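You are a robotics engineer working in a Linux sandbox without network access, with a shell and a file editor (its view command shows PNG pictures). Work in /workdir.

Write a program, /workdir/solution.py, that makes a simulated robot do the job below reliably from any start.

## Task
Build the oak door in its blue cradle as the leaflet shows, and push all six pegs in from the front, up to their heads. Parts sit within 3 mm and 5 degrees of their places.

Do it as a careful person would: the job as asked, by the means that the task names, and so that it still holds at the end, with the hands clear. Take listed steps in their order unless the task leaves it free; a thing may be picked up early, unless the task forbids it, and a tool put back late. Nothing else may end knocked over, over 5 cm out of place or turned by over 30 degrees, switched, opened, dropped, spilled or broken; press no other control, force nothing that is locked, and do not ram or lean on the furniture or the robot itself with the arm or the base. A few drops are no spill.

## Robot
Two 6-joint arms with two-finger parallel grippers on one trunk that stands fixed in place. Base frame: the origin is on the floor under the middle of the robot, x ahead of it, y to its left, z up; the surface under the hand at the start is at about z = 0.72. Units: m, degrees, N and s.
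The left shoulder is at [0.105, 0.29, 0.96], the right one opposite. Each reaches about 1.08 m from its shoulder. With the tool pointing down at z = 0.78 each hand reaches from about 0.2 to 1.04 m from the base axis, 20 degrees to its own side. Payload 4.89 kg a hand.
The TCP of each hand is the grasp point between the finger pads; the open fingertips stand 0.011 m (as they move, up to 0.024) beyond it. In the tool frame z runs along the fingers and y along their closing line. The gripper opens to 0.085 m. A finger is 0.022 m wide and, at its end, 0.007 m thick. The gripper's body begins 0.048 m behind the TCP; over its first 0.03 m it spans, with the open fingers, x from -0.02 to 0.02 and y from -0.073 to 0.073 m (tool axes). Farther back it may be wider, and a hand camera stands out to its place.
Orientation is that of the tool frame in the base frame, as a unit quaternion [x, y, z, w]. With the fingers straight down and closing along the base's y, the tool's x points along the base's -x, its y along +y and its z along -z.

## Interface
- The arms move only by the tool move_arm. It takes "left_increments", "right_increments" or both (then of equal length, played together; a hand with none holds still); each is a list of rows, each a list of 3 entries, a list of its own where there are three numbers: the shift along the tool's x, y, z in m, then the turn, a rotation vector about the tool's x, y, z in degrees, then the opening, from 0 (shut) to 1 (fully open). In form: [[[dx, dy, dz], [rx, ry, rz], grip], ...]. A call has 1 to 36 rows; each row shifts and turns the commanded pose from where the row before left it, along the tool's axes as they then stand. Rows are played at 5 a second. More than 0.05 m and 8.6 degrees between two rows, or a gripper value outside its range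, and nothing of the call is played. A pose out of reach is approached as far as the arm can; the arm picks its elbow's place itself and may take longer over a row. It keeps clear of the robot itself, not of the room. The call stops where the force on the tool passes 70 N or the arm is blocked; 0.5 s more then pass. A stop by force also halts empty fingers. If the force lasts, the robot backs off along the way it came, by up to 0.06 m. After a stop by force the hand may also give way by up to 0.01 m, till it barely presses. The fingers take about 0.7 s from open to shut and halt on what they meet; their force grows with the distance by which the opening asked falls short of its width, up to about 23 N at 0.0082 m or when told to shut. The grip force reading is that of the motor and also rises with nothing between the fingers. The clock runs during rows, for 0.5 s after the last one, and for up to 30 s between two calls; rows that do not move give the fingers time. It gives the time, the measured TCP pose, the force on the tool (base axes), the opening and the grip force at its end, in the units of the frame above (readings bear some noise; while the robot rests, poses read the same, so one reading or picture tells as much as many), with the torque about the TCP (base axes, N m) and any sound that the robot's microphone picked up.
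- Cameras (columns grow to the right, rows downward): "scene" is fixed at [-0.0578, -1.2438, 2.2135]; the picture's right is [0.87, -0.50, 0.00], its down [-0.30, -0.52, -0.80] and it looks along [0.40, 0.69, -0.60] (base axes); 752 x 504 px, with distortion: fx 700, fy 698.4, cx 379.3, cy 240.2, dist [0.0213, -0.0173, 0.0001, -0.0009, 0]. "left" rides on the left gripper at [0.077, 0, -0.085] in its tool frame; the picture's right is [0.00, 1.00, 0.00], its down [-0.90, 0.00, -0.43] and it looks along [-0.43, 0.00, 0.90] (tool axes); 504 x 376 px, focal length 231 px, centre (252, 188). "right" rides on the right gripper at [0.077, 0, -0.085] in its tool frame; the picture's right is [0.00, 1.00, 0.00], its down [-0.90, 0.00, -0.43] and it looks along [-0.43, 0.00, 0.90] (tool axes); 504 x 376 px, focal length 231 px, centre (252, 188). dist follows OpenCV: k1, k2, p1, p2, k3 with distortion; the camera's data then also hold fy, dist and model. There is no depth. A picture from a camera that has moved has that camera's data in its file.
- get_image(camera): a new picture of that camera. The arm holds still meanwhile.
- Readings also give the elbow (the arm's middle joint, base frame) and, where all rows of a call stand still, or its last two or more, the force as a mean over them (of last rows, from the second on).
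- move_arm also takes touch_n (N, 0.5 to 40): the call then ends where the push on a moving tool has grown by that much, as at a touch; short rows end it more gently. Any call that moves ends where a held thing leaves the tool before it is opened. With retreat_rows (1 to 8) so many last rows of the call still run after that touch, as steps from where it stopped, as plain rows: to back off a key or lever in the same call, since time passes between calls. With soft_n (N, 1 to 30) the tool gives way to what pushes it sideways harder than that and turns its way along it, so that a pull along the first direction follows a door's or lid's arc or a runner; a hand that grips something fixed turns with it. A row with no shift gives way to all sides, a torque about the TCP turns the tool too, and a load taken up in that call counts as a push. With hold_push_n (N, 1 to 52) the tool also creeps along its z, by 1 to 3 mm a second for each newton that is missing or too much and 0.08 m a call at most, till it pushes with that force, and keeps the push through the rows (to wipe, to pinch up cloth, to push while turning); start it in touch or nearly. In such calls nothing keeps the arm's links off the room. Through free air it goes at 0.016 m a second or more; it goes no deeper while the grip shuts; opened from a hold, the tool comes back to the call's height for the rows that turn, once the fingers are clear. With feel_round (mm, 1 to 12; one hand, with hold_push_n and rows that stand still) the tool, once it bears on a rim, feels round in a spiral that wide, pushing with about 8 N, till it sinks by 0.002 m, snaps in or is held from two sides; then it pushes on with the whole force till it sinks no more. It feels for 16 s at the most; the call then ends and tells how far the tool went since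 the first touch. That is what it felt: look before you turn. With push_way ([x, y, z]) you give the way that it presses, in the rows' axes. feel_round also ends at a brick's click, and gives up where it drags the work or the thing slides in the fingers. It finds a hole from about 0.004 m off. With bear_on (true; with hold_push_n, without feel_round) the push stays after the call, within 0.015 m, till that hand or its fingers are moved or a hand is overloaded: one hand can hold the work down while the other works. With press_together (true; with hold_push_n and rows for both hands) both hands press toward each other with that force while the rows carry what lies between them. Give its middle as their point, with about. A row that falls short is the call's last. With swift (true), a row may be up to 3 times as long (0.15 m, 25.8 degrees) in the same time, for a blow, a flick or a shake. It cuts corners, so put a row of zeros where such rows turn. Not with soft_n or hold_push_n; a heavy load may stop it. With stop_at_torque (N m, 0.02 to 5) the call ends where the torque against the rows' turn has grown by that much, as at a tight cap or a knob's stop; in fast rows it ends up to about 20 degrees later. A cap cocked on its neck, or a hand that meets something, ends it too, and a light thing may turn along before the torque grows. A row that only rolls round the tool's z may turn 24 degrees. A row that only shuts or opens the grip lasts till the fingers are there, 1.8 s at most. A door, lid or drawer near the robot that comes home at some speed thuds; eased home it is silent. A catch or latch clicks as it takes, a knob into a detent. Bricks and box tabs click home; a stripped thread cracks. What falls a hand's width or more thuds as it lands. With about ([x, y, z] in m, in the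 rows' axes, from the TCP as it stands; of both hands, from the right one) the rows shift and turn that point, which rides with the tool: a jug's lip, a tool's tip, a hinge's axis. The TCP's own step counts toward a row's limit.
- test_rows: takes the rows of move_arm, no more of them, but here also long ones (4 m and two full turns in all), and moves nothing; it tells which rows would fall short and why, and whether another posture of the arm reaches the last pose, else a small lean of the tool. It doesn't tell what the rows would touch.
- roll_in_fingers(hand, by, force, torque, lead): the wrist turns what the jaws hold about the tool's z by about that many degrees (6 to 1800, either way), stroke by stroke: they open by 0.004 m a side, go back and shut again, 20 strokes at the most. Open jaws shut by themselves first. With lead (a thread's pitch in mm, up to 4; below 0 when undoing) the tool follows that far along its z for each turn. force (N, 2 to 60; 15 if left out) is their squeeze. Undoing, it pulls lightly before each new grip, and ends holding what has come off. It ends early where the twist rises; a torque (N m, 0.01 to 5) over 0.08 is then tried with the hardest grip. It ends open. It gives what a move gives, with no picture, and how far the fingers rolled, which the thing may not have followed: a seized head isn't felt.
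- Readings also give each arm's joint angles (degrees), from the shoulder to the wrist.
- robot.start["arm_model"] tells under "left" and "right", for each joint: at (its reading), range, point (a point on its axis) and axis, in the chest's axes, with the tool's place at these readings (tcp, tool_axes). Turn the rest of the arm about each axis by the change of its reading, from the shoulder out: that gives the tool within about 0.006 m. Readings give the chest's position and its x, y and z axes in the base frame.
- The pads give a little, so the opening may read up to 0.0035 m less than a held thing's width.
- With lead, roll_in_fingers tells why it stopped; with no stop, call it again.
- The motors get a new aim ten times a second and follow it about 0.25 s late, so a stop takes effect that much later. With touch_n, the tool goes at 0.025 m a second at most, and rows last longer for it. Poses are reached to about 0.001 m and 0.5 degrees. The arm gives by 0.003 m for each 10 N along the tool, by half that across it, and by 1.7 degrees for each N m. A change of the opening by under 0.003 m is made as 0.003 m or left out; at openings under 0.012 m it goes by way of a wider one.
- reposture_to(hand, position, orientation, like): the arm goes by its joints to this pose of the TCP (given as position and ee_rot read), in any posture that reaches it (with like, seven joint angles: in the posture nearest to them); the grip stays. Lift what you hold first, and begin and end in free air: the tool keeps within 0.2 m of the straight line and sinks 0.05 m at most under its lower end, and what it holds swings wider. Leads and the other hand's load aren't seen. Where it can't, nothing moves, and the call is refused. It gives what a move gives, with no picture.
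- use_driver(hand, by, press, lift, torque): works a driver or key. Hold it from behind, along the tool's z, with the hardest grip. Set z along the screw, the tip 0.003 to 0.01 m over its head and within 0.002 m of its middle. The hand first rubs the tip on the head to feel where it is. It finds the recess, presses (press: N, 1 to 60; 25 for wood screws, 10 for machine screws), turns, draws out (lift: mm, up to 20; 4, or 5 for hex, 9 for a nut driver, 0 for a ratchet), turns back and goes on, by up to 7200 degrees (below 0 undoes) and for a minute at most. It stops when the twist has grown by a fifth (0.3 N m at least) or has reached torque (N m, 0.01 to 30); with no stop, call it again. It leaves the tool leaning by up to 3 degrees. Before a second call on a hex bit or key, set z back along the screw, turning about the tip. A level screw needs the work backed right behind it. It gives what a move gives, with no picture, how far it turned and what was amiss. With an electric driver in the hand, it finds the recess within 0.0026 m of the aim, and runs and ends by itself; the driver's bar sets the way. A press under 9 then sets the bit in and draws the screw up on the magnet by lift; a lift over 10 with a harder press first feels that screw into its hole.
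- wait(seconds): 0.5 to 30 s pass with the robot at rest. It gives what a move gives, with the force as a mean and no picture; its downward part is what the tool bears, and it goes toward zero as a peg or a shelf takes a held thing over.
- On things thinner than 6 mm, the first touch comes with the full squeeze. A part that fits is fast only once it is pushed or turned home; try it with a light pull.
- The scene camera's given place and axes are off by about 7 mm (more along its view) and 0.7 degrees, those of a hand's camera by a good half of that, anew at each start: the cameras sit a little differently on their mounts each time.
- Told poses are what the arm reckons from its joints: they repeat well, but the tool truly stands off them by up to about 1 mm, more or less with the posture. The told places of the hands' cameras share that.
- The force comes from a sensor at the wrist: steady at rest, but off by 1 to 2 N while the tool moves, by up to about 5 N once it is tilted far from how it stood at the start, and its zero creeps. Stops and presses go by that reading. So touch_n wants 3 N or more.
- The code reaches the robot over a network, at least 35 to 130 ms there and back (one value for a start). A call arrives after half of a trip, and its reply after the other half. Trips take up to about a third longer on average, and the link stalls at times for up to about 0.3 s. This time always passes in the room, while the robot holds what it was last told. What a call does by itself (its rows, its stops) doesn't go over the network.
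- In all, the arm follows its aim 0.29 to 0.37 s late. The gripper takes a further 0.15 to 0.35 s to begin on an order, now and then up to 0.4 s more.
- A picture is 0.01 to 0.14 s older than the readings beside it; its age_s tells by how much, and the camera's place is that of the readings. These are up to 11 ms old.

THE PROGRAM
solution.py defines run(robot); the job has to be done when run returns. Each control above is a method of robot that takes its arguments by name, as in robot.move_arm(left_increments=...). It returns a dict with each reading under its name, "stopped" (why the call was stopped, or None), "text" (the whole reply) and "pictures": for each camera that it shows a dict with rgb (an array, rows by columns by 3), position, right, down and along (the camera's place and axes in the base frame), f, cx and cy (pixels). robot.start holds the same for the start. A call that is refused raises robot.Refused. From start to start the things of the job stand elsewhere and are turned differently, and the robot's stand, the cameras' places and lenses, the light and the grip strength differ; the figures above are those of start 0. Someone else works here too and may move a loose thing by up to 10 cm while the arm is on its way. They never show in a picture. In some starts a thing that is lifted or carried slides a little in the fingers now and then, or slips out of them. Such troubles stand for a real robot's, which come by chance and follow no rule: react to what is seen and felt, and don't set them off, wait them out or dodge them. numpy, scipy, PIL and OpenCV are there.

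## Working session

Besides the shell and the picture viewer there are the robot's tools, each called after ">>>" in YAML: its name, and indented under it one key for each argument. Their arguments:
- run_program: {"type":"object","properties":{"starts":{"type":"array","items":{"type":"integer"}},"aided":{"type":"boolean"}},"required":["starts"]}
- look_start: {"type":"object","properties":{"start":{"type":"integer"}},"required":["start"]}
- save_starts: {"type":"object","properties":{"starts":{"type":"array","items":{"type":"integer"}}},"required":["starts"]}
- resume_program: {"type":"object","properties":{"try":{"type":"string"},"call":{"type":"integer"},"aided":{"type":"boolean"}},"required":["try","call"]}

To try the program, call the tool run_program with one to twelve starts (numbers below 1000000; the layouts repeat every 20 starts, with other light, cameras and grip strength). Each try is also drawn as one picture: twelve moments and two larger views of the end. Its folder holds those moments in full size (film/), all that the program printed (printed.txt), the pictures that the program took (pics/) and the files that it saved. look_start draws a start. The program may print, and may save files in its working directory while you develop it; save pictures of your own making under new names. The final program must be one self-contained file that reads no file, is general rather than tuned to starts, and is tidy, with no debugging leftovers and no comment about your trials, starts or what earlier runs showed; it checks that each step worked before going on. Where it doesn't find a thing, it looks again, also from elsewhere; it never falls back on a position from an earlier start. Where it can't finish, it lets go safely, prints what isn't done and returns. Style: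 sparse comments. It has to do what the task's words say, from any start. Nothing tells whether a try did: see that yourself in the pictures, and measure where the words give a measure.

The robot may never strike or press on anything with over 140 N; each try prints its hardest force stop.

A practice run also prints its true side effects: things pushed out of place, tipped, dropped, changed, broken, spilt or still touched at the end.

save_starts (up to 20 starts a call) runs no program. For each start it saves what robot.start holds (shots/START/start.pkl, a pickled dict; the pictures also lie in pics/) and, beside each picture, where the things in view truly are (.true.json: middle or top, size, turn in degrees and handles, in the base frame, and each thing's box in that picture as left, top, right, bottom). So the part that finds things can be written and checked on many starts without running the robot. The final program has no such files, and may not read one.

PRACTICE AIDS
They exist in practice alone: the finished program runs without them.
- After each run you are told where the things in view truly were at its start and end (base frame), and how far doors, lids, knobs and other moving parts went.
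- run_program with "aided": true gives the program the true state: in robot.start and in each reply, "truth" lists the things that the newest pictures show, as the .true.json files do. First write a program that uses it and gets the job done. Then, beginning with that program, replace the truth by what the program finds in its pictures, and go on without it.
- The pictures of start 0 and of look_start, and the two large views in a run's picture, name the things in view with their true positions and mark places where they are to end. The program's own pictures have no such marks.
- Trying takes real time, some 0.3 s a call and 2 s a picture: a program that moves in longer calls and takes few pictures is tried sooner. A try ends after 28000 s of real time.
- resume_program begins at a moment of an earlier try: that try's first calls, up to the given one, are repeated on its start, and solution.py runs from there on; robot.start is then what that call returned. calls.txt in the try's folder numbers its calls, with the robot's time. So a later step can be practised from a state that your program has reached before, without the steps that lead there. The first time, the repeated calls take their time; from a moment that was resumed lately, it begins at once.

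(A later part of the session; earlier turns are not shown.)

```bash
cd /workdir; ls; ls src dev runs; wc -l src/*.py; cat src/a_shapes.py
```

```text
dev
log.txt
pics
runs
shots
solution.py
src
start0
v
dev:
base0.py
base1.py
collect.py
dev.sh
ed.py
feas.py
fit.py
fz.py
fz2.py
kin.py
ld.py
lg.sh
m1.py
m2.py
m3.py
m4.py
mk.sh
mkx.py
pz.py
res.py
show.py
sum.sh
t1.py
t2.py
t3.py
t4.py
t5.py
t6.py
t7.py
tc.py
th.py
tv.py
wrap.py
x1.py
x2.py
x_peg.py
x_reach.py

runs:
002_start0
003_start5
004_start5
005_start5
006_start0
006_start4
007_start1
007_start12
007_start13
007_start14
007_start2
007_start3
007_start5
008_start0
009_start1
009_start13
009_start2
009_start3
009_start4
009_start5
010_start4
011_start4
012_start0
012_start1
012_start13
012_start2
012_start3
012_start4
012_start5
013_start5
014_start20
014_start21
014_start22
014_start23
014_start24
014_start25
014_start26
014_start27
014_start28
014_start29
014_start30
014_start31
015_start20
015_start21
015_start22
015_start26
015_start27
015_start29
015_start30
016_start20
017_start21
017_start23
017_start24
017_start25
017_start26
017_start27
017_start30
017_start33
018_start24

src:
a_shapes.py
b_arm.py
c_vision.py
d_hand.py
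e_find.py
f_steps.py
g_bench.py
h_job.py
  243 src/a_shapes.py
  175 src/b_arm.py
  208 src/c_vision.py
  131 src/d_hand.py
  192 src/e_find.py
  120 src/f_steps.py
  171 src/g_bench.py
  427 src/h_job.py
 1667 total
"""Builds the oak door in its cradle. Lengths are in mm and angles in degrees."""
import itertools
from collections import namedtuple
from contextlib import suppress
from functools import cached_property, lru_cache

import cv2
import numpy as np
from scipy.linalg import block_diag
from scipy.ndimage import gaussian_filter1d
from scipy.sparse.csgraph import dijkstra
from scipy.spatial import ConvexHull
from scipy.spatial.distance import cdist
from scipy.spatial.transform import Rotation

X, Y, Z = np.eye(3)
inv = np.linalg.inv
norm = np.linalg.norm


class Trouble(Exception):
    """A step did not work out."""


# ---------------------------------------------------------------- geometry

def shift(*v):
    T = np.eye(4)
    T[:3, 3] = np.ravel(v)
    return T


def turn(axis, angle=1.0):
    T = np.eye(4)
    T[:3, :3] = Rotation.from_rotvec(np.multiply(axis, angle), degrees=True).as_matrix()
    return T


def frame(origin, x, y, z):
    T = shift(origin)
    T[:3, :3] = Rotation.from_matrix(np.c_[x, y, z]).as_matrix()
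    return T


def twist(v):
    """The pose for a shift and a rotation vector, or for each row of them."""
    v = np.asarray(v, float)
    T = np.tile(np.eye(4), v.shape[:-1] + (1, 1))
    T[..., :3, :3], T[..., :3, 3] = Rotation.from_rotvec(v[..., 3:], degrees=True).as_matrix(), v[..., :3]
    return T


def untwist(T):
    return np.r_[T[:3, 3], Rotation.from_matrix(T[:3, :3]).as_rotvec(degrees=True)]


def between(A, B, share):
    return A @ twist(untwist(inv(A) @ B) * share)


def apply(T, points):
    return np.asarray(points) @ T[..., :3, :3].swapaxes(-1, -2) + (T[:3, 3] if T.ndim == 2 else T[:, None, :3, 3])


def span(v):
    return (-v, v) if np.isscalar(v) else sorted(v)


def box(x, y, z, chamfer=0):
    lo, hi = np.transpose([span(x), span(y), span(z)])
    signs = np.array(list(itertools.product((-1, 1), repeat=3)))
    cuts = chamfer * (1 - np.eye(3)) if chamfer else [0]
    return np.vstack([(lo + hi) / 2 + signs * ((hi - lo) / 2 - cut) for cut in cuts])


def ring(x, y, z, radius, sides=10):
    a = np.linspace(0, 2 * np.pi, sides + 1)
    radius = radius / np.cos(np.pi / sides)
    return np.c_[np.full(sides + 1, x), y + radius * np.cos(a), z + radius * np.sin(a)]


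class Shape:
    """A union of convex solids, with its edges cut into short pieces for fitting to pictures."""

    def __init__(self, solids, lines=(), bounds=None, piece=8, edged=None, profile=()):
        hulls = [ConvexHull(s) for s in solids]
        planes = [np.unique(h.equations.round(6), axis=0) for h in hulls]
        self.planes = np.array([np.resize(p, (max(map(len, planes)), 4)) for p in planes])
        self.bounds = np.array([[b.min(0), b.max(0)] for b in bounds or solids])
        self.lo, self.hi = self.bounds[:, 0].min(0), self.bounds[:, 1].max(0)
        self.corners = box(*zip(self.lo, self.hi))
        self.crate = np.r_[np.c_[np.eye(3), -self.hi], np.c_[-np.eye(3), self.lo]][None]
        ends = [h.points[np.delete(h.simplices[a], k)]
                for h in hulls[:edged] for a, others in enumerate(h.neighbors) for k, b in enumerate(others)
                if a < b and h.equations[a, :3] @ h.equations[b, :3] < 0.95]
        cut = self.cut([e for e in ends if norm(e[1] - e[0]) > 3.9], piece)
        if len(cut):
            cut = cut[np.unique(cut[:, 0].round(1), axis=0, return_index=True)[1]]
            cut = cut[self.creased(cut[:, 0], cut[:, 1])]
        drawn = self.cut([line[i:i + 2] for line in lines for i in range(len(line) - 1)], piece)
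        rings = [ring(x, 0, 0, radius, 16)[1:] for x, radius in profile]
        turned = self.cut([end for a, b in zip(rings, rings[1:]) for end in zip(a, b)], piece)
        self.points, self.steps = np.concatenate([cut, drawn, turned]).transpose(1, 0, 2)
        # A line along a turned surface shows only where the eye grazes it.
        normals = np.cross(turned[:, 1], np.cross(turned[:, 0], X))
        self.normals = np.r_[np.zeros((len(cut) + len(drawn), 3)), normals / norm(normals, axis=1, keepdims=True)]

    @staticmethod
    def cut(ends, piece):
        out = []
        for a, b in np.array(ends, float):
            n = max(1, round(norm(b - a) / piece))
            out += [(a + (b - a) * (i + 0.5) / n, (b - a) / n) for i in range(n)]
        return np.reshape(out, (-1, 2, 3))

    def creased(self, points, steps):
        u = np.cross(steps, (0.53, 0.31, 0.79))
        v = np.cross(steps, u)
        u, v = (0.3 * w / norm(w, axis=1, keepdims=True) for w in (u, v))
        filled = sum(self.holds(points + np.cos(a) * u + np.sin(a) * v) for a in np.arange(24) * np.pi / 12 + 0.05)
        return (filled < 23) & (abs(filled - 12) > 1)

    @cached_property
    def skin(self):
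        """Points spread over the faces of the bounds, and their normals scaled by the area that each stands for."""
        points, areas = [], []
        for (lo, hi), axis, side in itertools.product(self.bounds, range(3), SIDES):
            counts = np.where(np.eye(3)[axis], 1, np.clip((hi - lo) // 9, 2, 8)).astype(int)
            shares = (np.indices(counts).reshape(3, -1).T + 0.5) / counts
            shares[:, axis] = side > 0
            normal = side * np.eye(3)[axis]
            for point in lo + shares * (hi - lo):
                if not ((self.bounds[:, 0] < point + normal) & (point + normal < self.bounds[:, 1])).all(1).any():
                    points.append(point)
                    areas.append(normal * np.delete((hi - lo) / counts, axis).prod())
        return np.array(points), np.array(areas)

    @cached_property
    def dots(self):
        """Points all through the bounds, close enough together to tell whether something touches them."""
        axes = [[np.linspace(a, b, int((b - a) // 10) + 2) for a, b in zip(lo, hi)] for lo, hi in self.bounds]
        return np.vstack([list(itertools.product(*each)) for each in axes])

    def holds(self, points):
        return ((self.planes[..., :3] @ points.T + self.planes[..., 3:]).max(1) < 1e-3).any(0).astype(int)

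    def hides(self, eye, points):
        hit = np.ones(len(points), bool)
        for planes in (self.crate, self.planes):
            start = (planes[..., :3] @ eye + planes[..., 3] + 0.1)[..., None]
            rate = planes[..., :3] @ (points[hit] - eye).T
            inward = rate < -1e-9
            t = -start / np.where(inward, rate, np.maximum(rate, 1e-9))
            hit[hit] = (np.where(inward, t, 0).max(1).clip(0) < np.where(inward, 1, t).min(1).clip(None, 1)).any(0)
        return hit


class Body:
    def __init__(self, shape, pose):
        self.shape, self.pose = shape, pose

    def corners(self):
        return apply(self.pose, self.shape.corners)


def hidden(eye, points, bodies):
    hit = np.zeros(len(points), bool)
    for body in bodies:
        into = inv(body.pose)
        hit[~hit] = body.shape.hides(apply(into, eye), apply(into, points[~hit]))
    return hit


# ---------------------------------------------------------------- the kit
# In every part's frame x runs through the door, y along it and z up; a peg points along x.

PITCH = 157.5
JOINTS = (PITCH, 0, -PITCH)
SIDES = (-1, 1)


def cradle_shape():
    solids = [box(44.7, 214.7, (0, 11.6))]
    for s in SIDES:
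        solids += [box(30, (58 * s, 102 * s), (11.6, 50)), box(20, (181 * s, 200 * s), (8, 68), 3)]
        solids += [box((11.4 * t, 30 * t), (58 * s, 102 * s), (47, 84), 3) for t in SIDES]
    return Shape(solids)


def stile_shape():
    solids = [box(4.3, 180, (-22.5, -9))]
    for s in SIDES:
        solids += [box((4.3 * s, 11 * s), 180, 22.5), box(4.3, (14.4 * s, (PITCH - 14.4) * s), (-9, 14.5)),
                   box(4.3, ((PITCH + 14.4) * s, 180 * s), (-9, 14.5))]
    return Shape(solids, [ring(11 * s, y, 5.5, 3.9) for s in SIDES for y in JOINTS], [box(11, 180, 22.5)])


def rail_shape(grooves):
    solids = [box(4.3, (-14, 14 if grooves == 2 else 22.5), 65)]
    for s in SIDES:
        solids += [box((4.3 * s, 11 * s), 22.5, 65),
                   np.vstack([box(4, 14, (65 * s, 91 * s)), box(2, 11.2, (91 * s, 95 * s))])]
    holes = [ring(4 * s, 0, 82 * t, 4.5) for s in SIDES for t in SIDES]
    return Shape(solids, holes, [box(11, 22.5, 65), box(4, 14, 95)])


def peg_shape():
    profile = [(-2.5, 3.6), (12.5, 3.6), (19.5, 2.1)]
    shaft = np.vstack([ring(x, 0, 0, radius - 0.3, 8) for x, radius in profile])
    return Shape([box((-19.5, -2.5), 5, 5), shaft], [ring(19.5, 0, 0, 2, 6)], piece=4, edged=1, profile=profile)


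CRADLE = cradle_shape()
STILE = stile_shape()
END_RAIL = rail_shape(1)
CENTRE_RAIL = rail_shape(2)
PANEL = Shape([box(3.8, 63, 72.5, 2.2), box(7, 41, 52.5, 3.1)])
PEG = peg_shape()
PEG_HEAD = Shape([box((-19.5, -2.5), 5, 5)], piece=5)
PLATE = Shape([box(45, 215, (0, 14))])

# What holds a part before it is picked, in that part's frame.
RAIL_RACK = Shape([box((4.5 * s, 20 * s), 38, (-103, -65)) for s in SIDES], edged=0)
PANEL_RACK = Shape([box((4.5 * s, 14 * s), 72, (-78, -55)) for s in SIDES], edged=0)
PEG_BLOCK = Shape([box((-2.5, 22), 20, (-33, 12))], edged=0)

TABLE = Shape([box(900, 900, (-100, 0))], edged=0)
LEAFLET = Shape([box((x, 500), (-900, 60), (0, z)) for x, z in ((85, 80), (110, 160), (145, 290))], edged=0)
UNSEEN = Shape([box(900, 900, (0, 215))], edged=0)

QUARTER_TURNS = twist(np.c_[np.zeros((24, 3)), Rotation.create_group("O").as_rotvec(degrees=True)])
HALF_TURNS = [turn(axis, 180) for axis in (X, Y, Z)]
SYMMETRY = {STILE: [np.eye(4), HALF_TURNS[2]], END_RAIL: [np.eye(4), HALF_TURNS[1]],
            CENTRE_RAIL: [np.eye(4)] + HALF_TURNS, PANEL: [np.eye(4)] + HALF_TURNS,
            PEG: [turn(X, a) for a in (0, 90, 180, 270)]}

SPINE = {STILE: Y, END_RAIL: Z, CENTRE_RAIL: Z, PANEL: X, PEG: X}

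# The mouths of holes and grooves, each with the way from its middle to its rim.
GROOVES = [[((0, 22.5 * s, z), 7.6 * X) for z in range(-50, 51, 20)] for s in SIDES]
HOLLOWS = {END_RAIL: GROOVES[0], CENTRE_RAIL: GROOVES[0] + GROOVES[1],
           STILE: [((11 * s, y, 5.5), 9 * Y) for s in SIDES for y in JOINTS]
           + [((0, y, 22.5), 7.6 * X) for y in range(-150, 151, 60)]}
```

```bash
cd /workdir; cat src/b_arm.py src/d_hand.py
```

```text
# ---------------------------------------------------------------- arm model and path planning

UPPER, FORE, OFFSET, WRIST, TOOL = 425, 392, 134, 100, 242
LIMITS = np.array([[-165, 165], [-90, 107], [13, 158], [-60, 265], [20, 160], [-171, 171]])
JOINT_WEIGHTS = np.array([1, 1, 1, 0.5, 0.4, 0.25])
OPEN = 85
ROUGH_HAND = np.array([(0, 0, -10, 55), (0, 0, -70, 75), (75, 0, -100, 35), (0, 0, -140, 50), (0, 0, -200, 45)])


def fingertip(width):
    """How far the fingertips stand beyond the TCP."""
    return np.sqrt(57.2 ** 2 - (width / 2 - 5.5) ** 2) - 32.9


@lru_cache(None)
def hand_balls(width):
    """The hand as spheres (x, y, z, radius) in the tool frame, and how many of them are the fingers'."""
    half, tip = width / 2, fingertip(width)
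    balls = []
    for s in SIDES:
        balls += [(x, s * (half + 3.6), tip - z, 3.7) for x in (-7.5, 0, 7.5) for z in np.linspace(3.5, 35, 6)]
        balls += [(x, s * (half + 9), tip - z, 4.5) for x in (-4, 4) for z in np.linspace(10, 35, 4)]
        balls += [(x, s * (half + y), tip - 44, 8) for x in (-11.5, 0, 11.5) for y in (9, 18, 27)]
        for t in np.linspace(0, 1, 5):
            outer = s * ((half + 23) * (1 - t) + (54 + 0.11 * width) * t)
            balls += [(x, outer, tip - 46 - 45 * t, 9) for x in (-10, 0, 10)]
    fingers = len(balls)
    balls += [(x, y, -58, 10) for x in (-10, 0, 10) for y in (-16, 0, 16)]
    balls += [(0, y, -78, 21) for y in (-22, 0, 22)]
    balls += [(27 * np.cos(a), 27 * np.sin(a), -105, 11) for a in np.arange(12) * np.pi / 6]
    balls += [(0, 0, -z, 41) for z in (128, 150, 175, 200)]
    balls += [(83, 0, -97, 22), (58, 0, -112, 10), (44, 0, -118, 10)]
    balls += [(-43, y, -z, 15) for y in (-10, 10) for z in (91, 110)]
    return np.array(balls, float), fingers


def carried_balls(shape, pose):
    """Spheres along the edges of a held part."""
    points = [a + (b - a) * t for lo, hi in shape.bounds for a, b in itertools.combinations(box(*zip(lo, hi)), 2)
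              if np.count_nonzero(a != b) == 1 for t in np.linspace(0, 1, int(norm(b - a) // 25) + 2)]
    points = np.unique(np.round(points, 1), axis=0)
    return np.c_[apply(pose, points), np.zeros(len(points))]


class Chain:
    """Kinematics of one arm; the right one is the left one's mirror image."""

    def __init__(self, side, base):
        self.mirror = np.array([1, 1 if side == "left" else -1, 1])
        self.base = np.asarray(base)

    def joints(self, T):
        """The joint angles for a tool pose, or None beyond the arm's reach or limits."""
        x, z = T[:3, 0] * self.mirror, T[:3, 2] * self.mirror
        w = (T[:3, 3] - self.base) * self.mirror - TOOL * z
        if np.hypot(*w[:2]) < 2 * OFFSET:
            return None
        heading = np.arctan2(w[1], w[0]) + np.arcsin(OFFSET / np.hypot(*w[:2]))
        h = np.array([np.cos(heading), np.sin(heading), 0])
        n = np.cross(h, Z)
        a = np.cross(n, z)
        a /= norm(a) + 1e-12
        u, v = (w - WRIST * a) @ h, (w - WRIST * a) @ Z
        bend = (u * u + v * v - UPPER ** 2 - FORE ** 2) / (2 * UPPER * FORE)
        if abs(bend) > 1:
            return None
        elbow = np.arccos(bend)
        lift = np.arctan2(u, v) - np.arctan2(FORE * np.sin(elbow), UPPER + FORE * bend)
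        q = np.degrees([-heading, lift, elbow, lift + elbow + np.arctan2(a[2], a @ h),
                        np.arccos(np.clip(n @ z, -1, 1)), np.arctan2(np.cross(a, x) @ z, -a @ x)])
        return q if ((q > LIMITS[:, 0]) & (q < LIMITS[:, 1])).all() else None

    def forward(self, qs):
        """Tool poses for rows of joint angles, with the centres and radii of spheres round the links."""
        q = np.radians(np.atleast_2d(qs)).T[..., None]
        sin, cos = np.sin, np.cos
        h = cos(q[0]) * X - sin(q[0]) * Y
        n = np.cross(h, Z)
        elbow = UPPER * (sin(q[1]) * h + cos(q[1]) * Z)
        wrist = elbow + FORE * (sin(q[1] + q[2]) * h + cos(q[1] + q[2]) * Z)
        a = cos(q[3] - q[1] - q[2]) * h + sin(q[3] - q[1] - q[2]) * Z
        z = cos(q[4]) * n + sin(q[4]) * np.cross(a, n)
        x = sin(q[5]) * np.cross(z, a) - cos(q[5]) * a
        knee = wrist + OFFSET * n
        centre = knee + WRIST * a
        links = [(138 * n + t * elbow, 90) for t in np.linspace(0.2, 1, 7)]
        links += [(elbow + t * (wrist - elbow), 60) for t in np.linspace(0, 1, 9)]
        links += [(wrist - 30 * n, 52), (wrist + 50 * n, 48), (knee, 50), (knee - 30 * a, 48), (knee + 50 * a, 46),
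                  (centre, 50), (centre - 25 * z, 48)]
        T = np.tile(np.eye(4), (len(h), 1, 1))
        T[:, :3, 0], T[:, :3, 2] = x * self.mirror, z * self.mirror
        T[:, :3, 1] = np.cross(T[:, :3, 2], T[:, :3, 0])
        T[:, :3, 3] = (centre + TOOL * z) * self.mirror + self.base
        return T, np.stack([p for p, _ in links], 1) * self.mirror + self.base, np.array([r for _, r in links])

    def balls(self, qs, tool_balls):
        T, links, radii = self.forward(qs)
        centres = np.concatenate([apply(T, tool_balls[:, :3]), links], 1)
        return centres.reshape(-1, 3), np.tile(np.r_[tool_balls[:, 3], radii], len(T))


def distances(centres, radii, bodies):
    """The distance from each of some spheres to the nearest of some bodies."""
    least = np.full(len(centres), np.inf)
    for body in bodies:
        local = apply(inv(body.pose), centres)
        for lo, hi in body.shape.bounds:
            out = np.maximum(lo - local, local - hi)
            least = np.minimum(least, np.sqrt((out.clip(0) ** 2).sum(1)) + out.max(1).clip(None, 0))
    return least - radii


def clearance(centres, radii, bodies):
    return distances(centres, radii, bodies).min()


def spacing(shape, poses, bodies):
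    """The least distance from a shape at any of these poses to some bodies."""
    return clearance(apply(np.array(poses), shape.dots).reshape(-1, 3), 0, bodies)


def gaps(some, others):
    """The distance from each of some spheres to the nearest of some others, up to 100."""
    (centres, radii), (other_centres, other_radii) = some, others
    outside = np.maximum(other_centres.min(0) - centres, centres - other_centres.max(0)).max(1)
    near, least = outside < 150 + radii, np.full(len(centres), 100.0)
    least[near] = (cdist(centres[near], other_centres) - other_radii - radii[near, None]).min(1, initial=100)
    return least


def gap(some, others):
    return gaps(some, others).min()


def joint_line(a, b, step):
    return np.linspace(a, b, int(np.ceil(abs((b - a) * JOINT_WEIGHTS).max() / step)) + 1)


def find_path(chain, start, goal, rooms):
    """Joint waypoints to the goal, over and around what is in the way; rooms(qs) are their clearances."""
    first, last = rooms([start, goal])
    needed = np.clip(0.7 * min(first, last) - 1, 0.3, 12)
    if last < needed:
        return None

    def free(a, b):
        line = joint_line(a, b, 0.8)
        least = np.minimum(needed, first - 1 + 2 * abs((line - start) * JOINT_WEIGHTS).max(1))
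        return (rooms(line[::5]) >= least[::5]).all() and (rooms(line) >= least).all()

    if free(start, goal):
        return [start, goal]
    nodes = [start, goal]
    for T in chain.forward([start, goal, (start + goal) / 2])[0]:
        moves = itertools.product((0, -60, -150), (0, -130, 130), (0, 60, 150, 260))
        poses = [shift(move) @ T for move in moves if move[0] or move[2]]
        poses += [shift(25, 0, up) @ T for up in (40, 150)] + [T @ shift(-back * Z) for back in (50, 150)]
        nodes += [q for q in map(chain.joints, poses) if q is not None and rooms([q])[0] >= needed + 2]
    lengths, checked = cdist(nodes * JOINT_WEIGHTS, nodes * JOINT_WEIGHTS, "chebyshev") + 8, set()
    for _ in range(300):
        before, route = dijkstra(lengths, indices=1, return_predecessors=True)[1], [0]
        while before[route[-1]] >= 0:
            route.append(before[route[-1]])
        if route[-1] != 1:
            break
        for i, j in zip(route, route[1:]):
            if (i, j) not in checked and not free(nodes[i], nodes[j]):
                lengths[i, j] = lengths[j, i] = np.inf
                break
            checked.add((i, j))
        else:
            return [nodes[i] for i in route]
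    return None


# ---------------------------------------------------------------- moving a hand

STANDOFF = 45
NOWHERE = shift(-2000 * Z)


class Hand:
    def __init__(self, robot, side):
        self.robot, self.side = robot, side
        start = robot.start
        self.chain = Chain(side, 1000 * np.add(start["chest position"], start["arm_model"][side]["point"][0]))
        self.read(start)
        self.aim, self.opening = self.pose, OPEN
        self.mount = Body(None, inv(self.pose) @ camera_pose(start["pictures"][side]))
        self.rest = shift(self.chain.base + (320, 20 * self.chain.mirror[1], 150)) @ HALF_TURNS[1]
        self.parked = self.spheres([self.chain.joints(self.rest)])
        self.other = self.load = self.hold = None
        self.claim, self.brink = [], 0

    def read(self, reply):
        def get(name):
            return np.array(reply[f"{self.side}_{name}"], float)

        self.pose = shift(1000 * get("position"))
        self.pose[:3, :3] = Rotation.from_quat(get("ee_rot")).as_matrix()
        self.force, self.width = get("contact_force"), 1000 * float(get("gripper_width"))
        self.angles = np.delete(get("joint angles"), 2)

    def look(self, picture=None):
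        picture = picture or self.robot.get_image(camera=self.side)["pictures"][self.side]
        return View(picture, self.mount, [Body(hand_shape(round(h.width)), h.pose) for h in (self, self.other)])

    def viewpoint(self, point, heading, dip, distance):
        """The tool pose from which a point shows well clear of the fingers."""
        sight = shift(point) @ turn(Z, heading) @ turn(Y, dip) @ shift(-distance * X)
        return sight @ turn(Y, -16) @ frame(0 * X, Y, Z, X) @ inv(self.mount.pose)

    def play(self, poses, **options):
        """Sends a row for each pose; gives the reason if the robot stopped short."""
        steps = [untwist(inv(a) @ b) for a, b in zip([self.aim] + poses, poses)]
        rows = [[(s[:3] / 1000).tolist(), s[3:].tolist(), self.opening / OPEN] for s in steps]
        for i in range(0, len(rows), 36):
            reply = self.robot.move_arm(**{f"{self.side}_increments": rows[i:i + 36]}, **options)
            self.read(reply)
            self.other.read(reply)
            stopped, barred = reply["stopped"], any("out of reach" in key for key in reply)
            if stopped or barred:
                break
        self.aim = self.pose if stopped or barred else poses[-1]
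        for hand in (self, self.other):
            hand.mind_load(stopped or "")
        if barred and not stopped:
            raise Trouble(f"the {self.side} arm fell short")
        return stopped

    def mind_load(self, report):
        if self.load:
            self.load.pose = self.pose @ self.hold
            if self.width < 4 or f"{self.side} hand" in report and "left the tool" in report:
                self.load.pose, self.load = NOWHERE, None
                raise Trouble("the part slipped out of the fingers")

    def follow(self, path, pace, **options):
        """Moves along closely spaced poses at up to pace mm a row, easing in and out."""
        steps = np.array([untwist(inv(a) @ b) for a, b in zip(path, path[1:])])
        rows = np.r_[0, np.cumsum(np.maximum(norm(steps[:, :3], axis=1) / pace, norm(steps[:, 3:], axis=1) / 7))]
        count = int(np.ceil(rows[-1] + 1.01))
        speed = np.r_[0.5, np.ones(count - 2), 0.5]
        marks = np.interp(np.cumsum(speed) / speed.sum() * rows[-1], rows, np.arange(len(path)))
        at = np.minimum(marks.astype(int), len(path) - 2)
        return self.play([between(path[i], path[i + 1], m - i) for i, m in zip(at, marks)] + path[-1:], **options)

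    def slide(self, goal, pace=12, **options):
        if any(self.chain.joints(between(self.aim, goal, t)) is None for t in (0.5, 1)):
            raise Trouble(f"the {self.side} hand can't reach that far")
        return self.follow([self.aim, goal], pace, **options)

    def settle(self, goal, back, tolerance):
        """Brings the load to a pose, backing off to come again where the joints stick."""
        aim = goal
        for tries_left in (2, 1, 0):
            stopped = self.slide(aim, 3, touch_n=6)
            error = apply(goal @ self.hold, self.load.shape.corners) - self.load.corners()
            if stopped or not tries_left or norm(np.cross(error, back), axis=1).max() < norm(back) * tolerance:
                return
            aim = between(aim, goal @ inv(self.pose) @ aim, 0.8)
            self.slide(shift(back) @ aim, 4)

    def set_opening(self, width):
        self.opening = float(np.clip(width, 0, OPEN))
        return self.play([self.aim] * 4)

    def back_off(self):
        self.slide(self.aim @ shift(-STANDOFF * Z), 10)

    def spheres(self, qs, width=None, load=None):
        balls = hand_balls(round(width or max(self.width, self.opening)))[0]
        return self.chain.balls(qs, balls if load is None else np.r_[balls, load])

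    def rooms(self, qs, bodies, load=None, berth=10):
        """For each posture, the clearance of the arm, its hand and its load from some bodies and the other arm."""
        own, other = self.spheres(qs, load=load), self.other
        apart = gaps(own, other.spheres([other.angles] + other.claim)) - berth
        return np.minimum(distances(*own, bodies), apart).reshape(len(qs), -1).min(1)

    def route(self, goal, bodies):
        """The legs of a free way to a pose, each as tool poses with the pace between them, or None."""
        q = self.chain.joints(goal)
        load = carried_balls(self.load.shape, self.hold) if self.load else None
        bodies = [b for b in bodies if b is not self.load]
        brink = min(self.brink, self.pose[0, 3] - 30, goal[0, 3] - 30) if self.load else -np.inf

        def rooms(qs):
            return np.minimum(self.rooms(qs, bodies, load), self.chain.forward(qs)[0][:, 0, 3] - brink)

        nodes = q is not None and find_path(self.chain, self.angles, q, rooms)
        if not nodes:
            return None
        lines = [joint_line(a, b, 1.5)[1:] for a, b in zip(nodes, nodes[1:])]
        return [(list(self.chain.forward(line)[0]), np.clip(2 * rooms(line), 8, 25 if self.load else 40))
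                for line in lines if len(line)]

    def travel(self, route):
        for path, paces in route:
            stopped = self.follow([self.aim] + path, paces)
            if stopped:
                raise Trouble(f"the {self.side} hand was stopped: {stopped}")
            # The rows are relative, so the robot's aim drifts away from the one kept here.
            self.aim = between(self.aim, self.pose, 0.75)
```

```bash
cd /workdir; cat src/c_vision.py src/e_find.py
```

```text
# ---------------------------------------------------------------- fitting shapes to pictures

ARM_ERROR = (0.5, 0.1)
COARSE, FINE = (4, 3, 2, 1.5, 1, 1), (2, 1.5, 1, 0.8)


@lru_cache(None)
def hand_shape(width):
    """What a hand hides from the cameras, with the edges of its pads as lines."""
    half, tip = width / 2, fingertip(width)
    solids, lines = [box(38, 42, (-240, -78)), box(20, 45, (-78, -48))], []
    for s in SIDES:
        solids += [box(11, (s * half, s * (half + 8)), (tip - 38, tip + 1)),
                   box(11, (s * (half + 8), s * (half + 16)), (tip - 38, tip)),
                   np.r_[box(21, (s * (half + 1), s * (half + 30)), (tip - 50, tip - 37)),
                         box(21, (s * 10, s * 72), (tip - 95, tip - 85))]]
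        lines += [[(11, s * (half + 1.5), tip - 37.7), (11, s * (half + 1.5), tip - 6.7)],
                  [(11, s * (half + 6.65), tip - 37.7), (11, s * (half + 6.65), tip - 13.7)],
                  [(11, s * (half + 1.5), tip - 37.7), (11, s * (half + 6.65), tip - 37.7)]]
    return Shape(solids, lines, piece=4, edged=0)


def camera_pose(picture):
    return frame(np.multiply(picture["position"], 1000), picture["right"], picture["down"], picture["along"])


class View:
    """A picture from a hand's camera, with the pose of that hand."""

    def __init__(self, picture, mount, hands):
        self.image = np.asarray(picture["rgb"], np.float32)
        self.focal, self.centre = picture["f"], np.array([picture["cx"], picture["cy"]]) - 0.5
        self.mount, self.hands, self.hand = mount, hands, hands[0]

    def camera(self):
        return self.hand.pose @ self.mount.pose

    def project(self, points):
        local = apply(inv(self.camera()), points)
        return local[..., :2] / np.maximum(local[..., 2:], 1) * self.focal + self.centre

    def eye(self):
        return self.camera()[:3, 3]

    def shows(self, points, bodies):
        pixels = self.project(points)
        shown = ((pixels > 5) & (pixels < np.subtract(self.image.shape[1::-1], 6))).all(1)
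        shown[shown] = ~hidden(self.eye(), points[shown], self.hands + bodies)
        return shown

    def covered(self, bodies):
        """A mask of the pixels that these bodies take up."""
        rows, columns = self.image.shape[:2]
        pixels = np.dstack(np.meshgrid(np.arange(0.5, columns, 2), np.arange(0.5, rows, 2)))
        rays = np.c_[(pixels.reshape(-1, 2) - self.centre) / self.focal, np.ones(pixels.size // 2)]
        mask = hidden(self.eye(), apply(self.camera(), 2000 * rays), bodies).reshape(pixels.shape[:2])
        return cv2.dilate(cv2.resize(mask.astype(np.float32), (columns, rows)), np.ones((3, 3)))

    def edges(self, points, steps, reach):
        """For each piece of edge: the nearest edge in the picture, its normal and how clear it is."""
        pixels, along = self.project(points), self.project(points + steps / 2) - self.project(points - steps / 2)
        length = norm(along, axis=1) + 1e-6
        normals = along[:, ::-1] * (-1, 1) / length[:, None]
        offsets = np.arange(-2 * reach - 2, 2 * reach + 2.01, 0.25)
        grid = (pixels[:, None, None] + along[:, None, None] * np.linspace(-0.4, 0.4, 7)[:, None, None]
                + normals[:, None, None] * offsets[:, None]).astype(np.float32).reshape(len(points), -1, 2)
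        samples = cv2.remap(self.image, grid, None, cv2.INTER_CUBIC, borderMode=cv2.BORDER_REPLICATE)
        profile = samples.reshape(len(points), 7, -1, 3).mean(1)
        slope = 4 * norm(gaussian_filter1d(profile, 2, axis=1, order=1, mode="nearest"), axis=2)
        before, here, after = slope[:, :-2], slope[:, 1:-1], slope[:, 2:]
        merit = here * ((here > before) & (here >= after)) * np.exp(-0.5 * (offsets[1:-1] / reach) ** 2)
        best = np.arange(len(points)), merit.argmax(1)
        before, here, after = before[best], here[best], after[best]
        offset = offsets[1:-1][best[1]] + (before - after) / np.minimum(before - 2 * here + after, -1e-6) / 8
        clear = np.clip((here - 4) / 25, 0, 1) * (merit[best] > 0)
        return np.where(clear > 0, offset, 0), normals, clear, np.clip((length - 1) / 6, 0, 1)

    def outline(self, body, scene):
        points, steps = apply(body.pose, body.shape.points), body.shape.steps @ body.pose[:3, :3].T
        rays = body.shape.points - apply(inv(body.pose), self.eye())
        shown = abs((rays * body.shape.normals).sum(1)) < 0.2 * norm(rays, axis=1)
        if body is not self.hand:
            shown[shown] = self.shows(points[shown], list(dict.fromkeys([body] + scene)))
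        return points[shown], steps[shown]

    def match(self, body, scene, reach):
        points, steps = self.outline(body, scene)
        return (points, *self.edges(points, steps, reach)) if len(points) else None

    @cached_property
    def grain(self):
        """The direction of the picture's edges as a doubled angle, weighted by how clear they are."""
        smooth = np.log(cv2.GaussianBlur(self.image, (0, 0), 0.7) + 20)
        across, down = (cv2.Sobel(smooth, -1, *way) / 8 for way in ((1, 0), (0, 1)))
        field = np.dstack([(down ** 2 - across ** 2).sum(2), (-2 * across * down).sum(2)])
        return cv2.GaussianBlur(field / (norm(field, axis=2, keepdims=True) + 0.002), (0, 0), 0.7)

    def sweep(self, body, scene, motions):
        """How well a body's edges agree with the picture after each of many small motions, and the most they could."""
        points, steps = self.outline(body, scene)
        if not len(points):
            return np.zeros(len(motions)), 0
        along = (self.project(points + steps / 2) - self.project(points - steps / 2)) @ (1, 1j) + 1e-6
        size = np.minimum(abs(along), 8)
        wanted = size * (along / abs(along)) ** 2
        scores = []
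        for some in np.array_split(motions, len(motions) // 2000 + 1):
            seen = cv2.remap(self.grain, self.project(apply(some, points)).astype(np.float32), None, cv2.INTER_LINEAR)
            scores.append(seen[..., 0] @ wanted.real + seen[..., 1] @ wanted.imag)
        return np.concatenate(scores), size.sum()


def lattice(reach, step=2):
    """Twists on a grid round zero."""
    reach = np.r_[reach, np.zeros(6 - len(reach))]
    axes = [np.arange(-(r // s), r // s + 1) * s for r, s in zip(reach, np.broadcast_to(step, 6))]
    return np.stack(np.meshgrid(*axes), -1).reshape(-1, 6)


def snap(views, body, scene, twists, about=np.eye(4), reluctance=0):
    """Moves a body by the twist after which its edges agree best with the pictures, and tells how well they do."""
    motions = about @ twist(twists) @ inv(about)
    scores, most = map(sum, zip(*(view.sweep(body, scene, motions) for view in views)))
    sizes = norm(twists / (abs(twists).max(0) + 1e-6), axis=1)
    best = (scores - reluctance * sizes * (most + 1)).argmax()
    body.pose = motions[best] @ body.pose
    return scores[best] / (most + 40)


def evidence(views, body, scene):
    """Grows with each edge that the pictures show and shrinks with each that they don't."""
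    score, most = map(sum, zip(*(view.sweep(body, scene, np.eye(4)[None]) for view in views)))
    return score[0] - 0.2 * most


def hollowness(views, body, scene):
    """How much darker than their rims a body's holes and grooves show."""
    mouths, rims = np.transpose(HOLLOWS[body.shape], (1, 0, 2))
    points, total = apply(body.pose, [mouths, mouths + rims, mouths - rims]), 0
    for view in views:
        shown = view.shows(points.reshape(-1, 3), [body] + scene).reshape(3, -1).all(0)
        pixels = view.project(points).astype(np.float32)
        light = np.log(cv2.remap(view.image, pixels, None, cv2.INTER_LINEAR).sum(2) + 20)
        weights = shown * np.clip(norm(pixels[1] - pixels[0], axis=1) / 2 - 0.7, 0, 1)
        total += (np.clip(light[1:].min(0) - light[0], 0, 0.6) - 0.15) @ weights
    return total


def align_mount(views):
    """Shifts a camera on its mount until the finger pads show where they are."""
    shifts = twist(lattice((11, 11, 20), 1))
    scores = sum(view.sweep(view.hand, [], view.camera() @ shifts @ inv(view.camera()))[0] for view in views)
    views[0].mount.pose = views[0].mount.pose @ inv(shifts[scores.argmax()])


def firmness(sigma, within=np.eye(4)):
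    """Inverse covariance of a body's pose, from how far it may shift and turn in a frame that it stands within."""
    rates = np.array([untwist(within @ twist(1e-3 * way) @ inv(within)) for way in np.eye(6)]) * 1e3
    return rates / np.repeat(sigma, 6 // len(sigma)) ** 2 @ rates.T


def fit(views, loose, scene, anchors=(), reaches=FINE, arm_error=ARM_ERROR):
    """Moves the loose bodies, given with how far they may be off, until their edges lie on those seen."""
    bodies = [b for b in loose if b.shape] + list(anchors)
    scene = list(dict.fromkeys(scene + bodies))
    loose = {**loose, **{view.hand: arm_error for view in views}}
    slot = {body: slice(6 * i, 6 * i + 6) for i, body in enumerate(loose)}
    prior = block_diag(*(sigma if np.ndim(sigma) == 2 else firmness(sigma) for sigma in loose.values()))
    first = {body: inv(body.pose) for body in loose}
    for reach in reaches:
        rows = [np.zeros((0, len(prior) + 2))]
        for view in views:
            camera = view.camera()
            for body in bodies + [view.hand] * (view.mount in loose):
                found = view.match(body, scene, reach)
                if found is None:
                    continue
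                points, offsets, normals, clear, size = found
                local = apply(inv(camera), points)
                pull = np.c_[normals, -(normals * local[:, :2]).sum(1) / local[:, 2]] * view.focal / local[:, 2:]
                block = np.c_[np.zeros((len(points), len(prior))), offsets, clear * size / (1 + clear @ size / 30)]
                for mover, T, sign in ((body, body.pose, 1), (view.hand, view.hand.pose, -1), (view.mount, camera, -1)):
                    if mover in loose:
                        g = pull @ camera[:3, :3].T @ T[:3, :3]
                        block[:, slot[mover]] += sign * np.c_[g, np.radians(np.cross(apply(inv(T), points), g))]
                rows.append(block)
        rows = np.vstack(rows)
        J, offsets, weights = rows[:, :-2], rows[:, -2], rows[:, -1]
        moved, step = np.concatenate([untwist(first[b] @ b.pose) for b in loose]), np.zeros(len(prior))
        for _ in range(6):
            weighted = J.T * (4 * weights / (1 + ((J @ step - offsets) / (0.45 * reach)) ** 2) ** 2)
            step = np.linalg.solve(weighted @ J + prior, weighted @ offsets - prior @ moved)
        for body in loose:
            body.pose = body.pose @ twist(step[slot[body]])


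def support(views, body, scene):
    """The share of a body's edges that the pictures bear out, and how many pieces of edge do so."""
    good = total = 0
    for view in views:
        found = view.match(body, scene, 1)
        if found:
            _, offsets, _, clear, size = found
            good += (np.sqrt(clear) * np.exp(-(offsets / 0.8) ** 2)) @ size
            total += size.sum()
    return good / (total + 1), good


# ---------------------------------------------------------------- finding things by their colour

CELL = 4
IN_SIGHT = 0.4


def chroma(view):
    r, g, b = np.log(cv2.GaussianBlur(view.image, (0, 0), 1.0) + 4).transpose(2, 0, 1)
    return r - g, g - b


def blue(view, table):
    red, yellow = chroma(view)
    return np.clip((-red - yellow - 0.08) / 0.1, 0, 1)


def oak(view, table):
    """How much redder than the table each pixel is."""
    red, yellow = chroma(view)
    hue = red - 0.75 * yellow
    patch = np.c_[np.mgrid[-280:60:10, -500:500:10].reshape(2, -1).T, np.zeros(3400)]
    patch = apply(table, patch)
    column, row = view.project(patch[view.shows(patch, [])]).round().astype(int).T
    wooden = (red + yellow)[row, column] > 0.15
    if wooden.sum() < 20:
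        return np.zeros_like(hue)
    plain_hue = np.percentile(hue[row, column][wooden], 40)
    plain_warmth = np.percentile((red + yellow)[row, column][wooden], 40)
    return np.clip((hue - plain_hue - 0.02) / 0.045, 0, 1) * np.clip((red + yellow - plain_warmth + 0.2) / 0.1, 0, 1)


class Search:
    """Looks for resting shapes in the space that all views show in one colour."""

    def __init__(self, views, colour, table, area, known=()):
        self.views, self.table, self.known = views, table, list(known)
        self.grid = np.stack(np.meshgrid(*(np.arange(*span(side), CELL) for side in area), 0), -1)[:, :, 0]
        self.colours = [colour(view, table) for view in views]
        self.free = [1 - view.covered(view.hands + self.known) for view in views]

    def exclude(self, body):
        self.known.append(body)
        self.free = [free * (1 - view.covered([body])) for view, free in zip(self.views, self.free)]

    def layer(self, height):
        points, sums = apply(self.table, self.grid + height * Z), 0
        for view, colour, free in zip(self.views, self.colours, self.free):
            sums += cv2.remap(np.dstack([colour * free, free]), view.project(points).astype(np.float32), None, 1)
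        return (sums[..., 0] / (sums[..., 1] + 0.4)) ** 3

    def candidates(self, shape, rest, yaws, count=3):
        """The likeliest poses, with their scores, of a shape that rests like this at some of these yaws."""
        lo, hi = np.sort(apply(rest, shape.corners), axis=0)[[0, -1]]
        heights = np.linspace(lo[2], hi[2], 9)[[2, 4, 6, 7]]
        filled = np.mean([self.layer(h) for h in heights], 0)
        above = self.layer(hi[2] + 14)
        half = np.maximum((hi - lo)[:2] / 2, CELL)
        size = int((norm(half) + 14) / CELL) + 1
        cells = np.dstack(np.meshgrid(*[np.arange(-size, size + 1) * CELL] * 2))
        scores = []
        for yaw in yaws:
            out = (abs(cells @ turn(Z, yaw)[:2, :2]) - half).max(2)
            inside = np.clip(0.5 - out / CELL, 0, 1)
            around = np.clip(2 - abs(out - 8) / CELL, 0, 1)
            inside, around = inside / inside.sum(), around / around.sum()
            scores.append(cv2.filter2D(filled, -1, inside - 0.7 * around) - 0.5 * cv2.filter2D(above, -1, inside))
        best, found = np.max(scores, 0), []
        while len(found) < count and best.max() > 0.03:
            cell = np.unravel_index(best.argmax(), best.shape)
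            yaw = yaws[np.argmax([score[cell] for score in scores])]
            found.append((best[cell], self.table @ shift(self.grid[cell]) @ turn(Z, yaw) @ rest))
            best[norm(self.grid - self.grid[cell], axis=2) < 25] = -1
        return found

    def find(self, variants, yaws, reach, count=12):
        """The best match among variants (shape, resting pose) that all take up the same space, or None."""
        shape, rest = variants[0]
        trials = []
        for filled, pose in self.candidates(shape, rest, yaws, count):
            body = Body(shape, pose)
            trials.append((snap(self.views, body, self.known, lattice((reach, reach))) + 0.2 * filled, body))
        if not trials:
            return None
        body = max(trials, key=lambda trial: trial[0])[1]
        fit(self.views, {body: (4, 4, 4, 1, 1, 2)}, self.known, reaches=COARSE[1:], arm_error=(0.1, 0.02))
        body = max((Body(other, body.pose @ inv(rest) @ pose) for other, pose in variants),
                   key=lambda variant: evidence(self.views, variant, self.known))
        return body if support(self.views, body, self.known)[0] > 0.28 else None


class Hunt:
    """Looks for oak parts that may lie anyhow, in the oak that the known bodies don't account for."""

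    def __init__(self, views, table):
        self.views, self.table, self.random = views, table, np.random.default_rng(0)
        self.colours = [oak(view, table) for view in views]
        self.votes, self.masks = [], {}

    def covered(self, view, bodies):
        for body in bodies:
            if (view, body, body.pose.tobytes()) not in self.masks:
                self.masks[view, body, body.pose.tobytes()] = view.covered([body]) > 0.3
        return np.any([self.masks[view, body, body.pose.tobytes()] for body in bodies], 0)

    def assume(self, known):
        """Each pixel votes for or against a further part; it abstains where a known body may hide one."""
        self.votes = [colour * ~self.covered(view, view.hands + [b for b in known if b.shape in SYMMETRY])
                      - (1 - colour) * ~self.covered(view, view.hands + known)
                      for view, colour in zip(self.views, self.colours)]

    def poll(self, points):
        return [cv2.remap(votes, view.project(points).astype(np.float32), None, cv2.INTER_LINEAR)
                for view, votes in zip(self.views, self.votes)]

    def agreement(self, shape, poses):
        """For each pose, the share of the shape's outline that shows as oak less the share that doesn't."""
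        points, areas = shape.skin
        points, total = apply(poses, points), 0
        for view, votes in zip(self.views, self.poll(points)):
            sight = ((view.eye() - poses[:, :3, 3])[:, None] @ poses[:, :3, :3])[:, 0]
            total += (votes * abs(sight @ areas.T)).sum(1) / norm(sight, axis=1)
        height = points[..., 2].min(1) - self.table[2, 3]
        return 2 * total / (len(self.views) * norm(areas, axis=1).sum()) - np.maximum(-height / 50, height / 2000)

    def within(self, points):
        local = apply(inv(self.table), points)
        return (abs(local) < (360, 600, 300)).all(1) & ~LEAFLET.holds(local - 15 * X).astype(bool)

    def seeds(self, count):
        """Places that show as unaccounted oak from many sides."""
        places = []
        for view, votes in zip(self.views, self.votes):
            pixels = self.random.permutation(np.argwhere(votes > 0.5))[:3000, ::-1]
            rays = np.c_[(pixels - view.centre) / view.focal, np.ones(len(pixels))] @ view.camera()[:3, :3].T
            heights = self.table[2, 3] + 3 + 280 * self.random.random((20, len(rays))) ** 3
            found = view.eye() + rays * ((heights - view.eye()[2]) / rays[:, 2])[..., None]
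            places.append(found.reshape(-1, 3)[self.within(found.reshape(-1, 3))])
        places = np.vstack(places + [self.table[:3, 3]])
        scores = np.concatenate([sum(np.minimum(votes, 2 * votes) for votes in self.poll(some[None]))[0]
                                 for some in np.array_split(places, len(places) // 30000 + 1)])
        best = places[np.argsort(-scores)[:20000]]
        first = np.sort(np.unique(best // 8, axis=0, return_index=True)[1])[:count]
        return np.resize(best[first], (count, 3))

    def climb(self, shape, poses):
        """Lets many guesses wander towards better agreement, dropping the worst as their steps shrink."""
        size, rounds = norm(shape.hi), 36
        for i, step in enumerate(np.geomspace(size / 4, 0.5, rounds)):
            tries = max(14, 700 // len(poses))
            twists = self.random.normal(size=(len(poses) * tries, 6)) * np.repeat((step, np.degrees(step / size)), 3)
            twists[:, 3:] *= np.minimum(size / np.hypot(np.roll(shape.hi, 1), np.roll(shape.hi, 2)), 6)
            moves = twist(twists * (self.random.random(twists.shape) < 0.5)).reshape(len(poses), tries, 4, 4)
            moves[:, 0] = np.eye(4)
            moves[:, 1:4] = moves[:, 1:4] @ QUARTER_TURNS[self.random.integers(24, size=(len(poses), 3))]
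            trials = (poses[:, None] @ moves).reshape(-1, 4, 4)
            scores = (self.agreement(shape, trials) + self.within(trials[:, :3, 3])).reshape(len(poses), tries)
            order = np.argsort(-scores.max(1))[:max(4, int(200 * 0.87 ** i))]
            poses = trials[order * tries + scores[order].argmax(1)]
        return poses[0]

    def find(self, part, known):
        """Moves a part to where it agrees best with the pictures; tells whether they bear that out."""
        self.assume(known)
        guesses = twist(np.c_[self.seeds(200), Rotation.random(200, 0).as_rotvec(degrees=True)])
        guesses[:10] = part.pose
        rivals = [Body(part.shape, self.climb(part.shape, guesses)), Body(part.shape, part.pose)]
        for rival in rivals:
            polish(self.views, rival, known)
        part.pose = max(rivals, key=lambda rival: evidence(self.views, rival, known)).pose
        return support(self.views, part, known)[0] > IN_SIGHT and self.agreement(part.shape, part.pose[None])[0] > -0.02


def polish(views, part, scene):
    """Lays a roughly known part on the edges seen, and turns it the right way round."""
    reach = np.r_[2, 2, 2, np.degrees(2 / np.hypot(np.roll(part.shape.hi, 1), np.roll(part.shape.hi, 2)))]
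    twists = np.random.default_rng(0).normal(size=(4000, 6)) * reach
    twists[0] = 0
    for scale in (1, 0.5):
        snap(views, part, scene, scale * twists, part.pose, 0.01)
    fit(views, {part: tuple(reach)}, scene, reaches=COARSE[2:], arm_error=(0.3, 0.05))
    turn_right(views, part, scene, 0)


def turn_right(views, part, scene, doubt=0.3):
    """Turns a part over if the pictures show it to be the other way round."""
    others, judge = [body for body in scene if body is not part], hollowness if part.shape in HOLLOWS else evidence
    flips = [np.eye(4)] + HALF_TURNS * (part.shape in (STILE, END_RAIL) or part.shape is PEG and not doubt)
    scores = [judge(views, Body(part.shape, part.pose @ flip), others) for flip in flips]
    if max(scores) > scores[0] + doubt:
        part.pose = part.pose @ flips[np.argmax(scores)]
```

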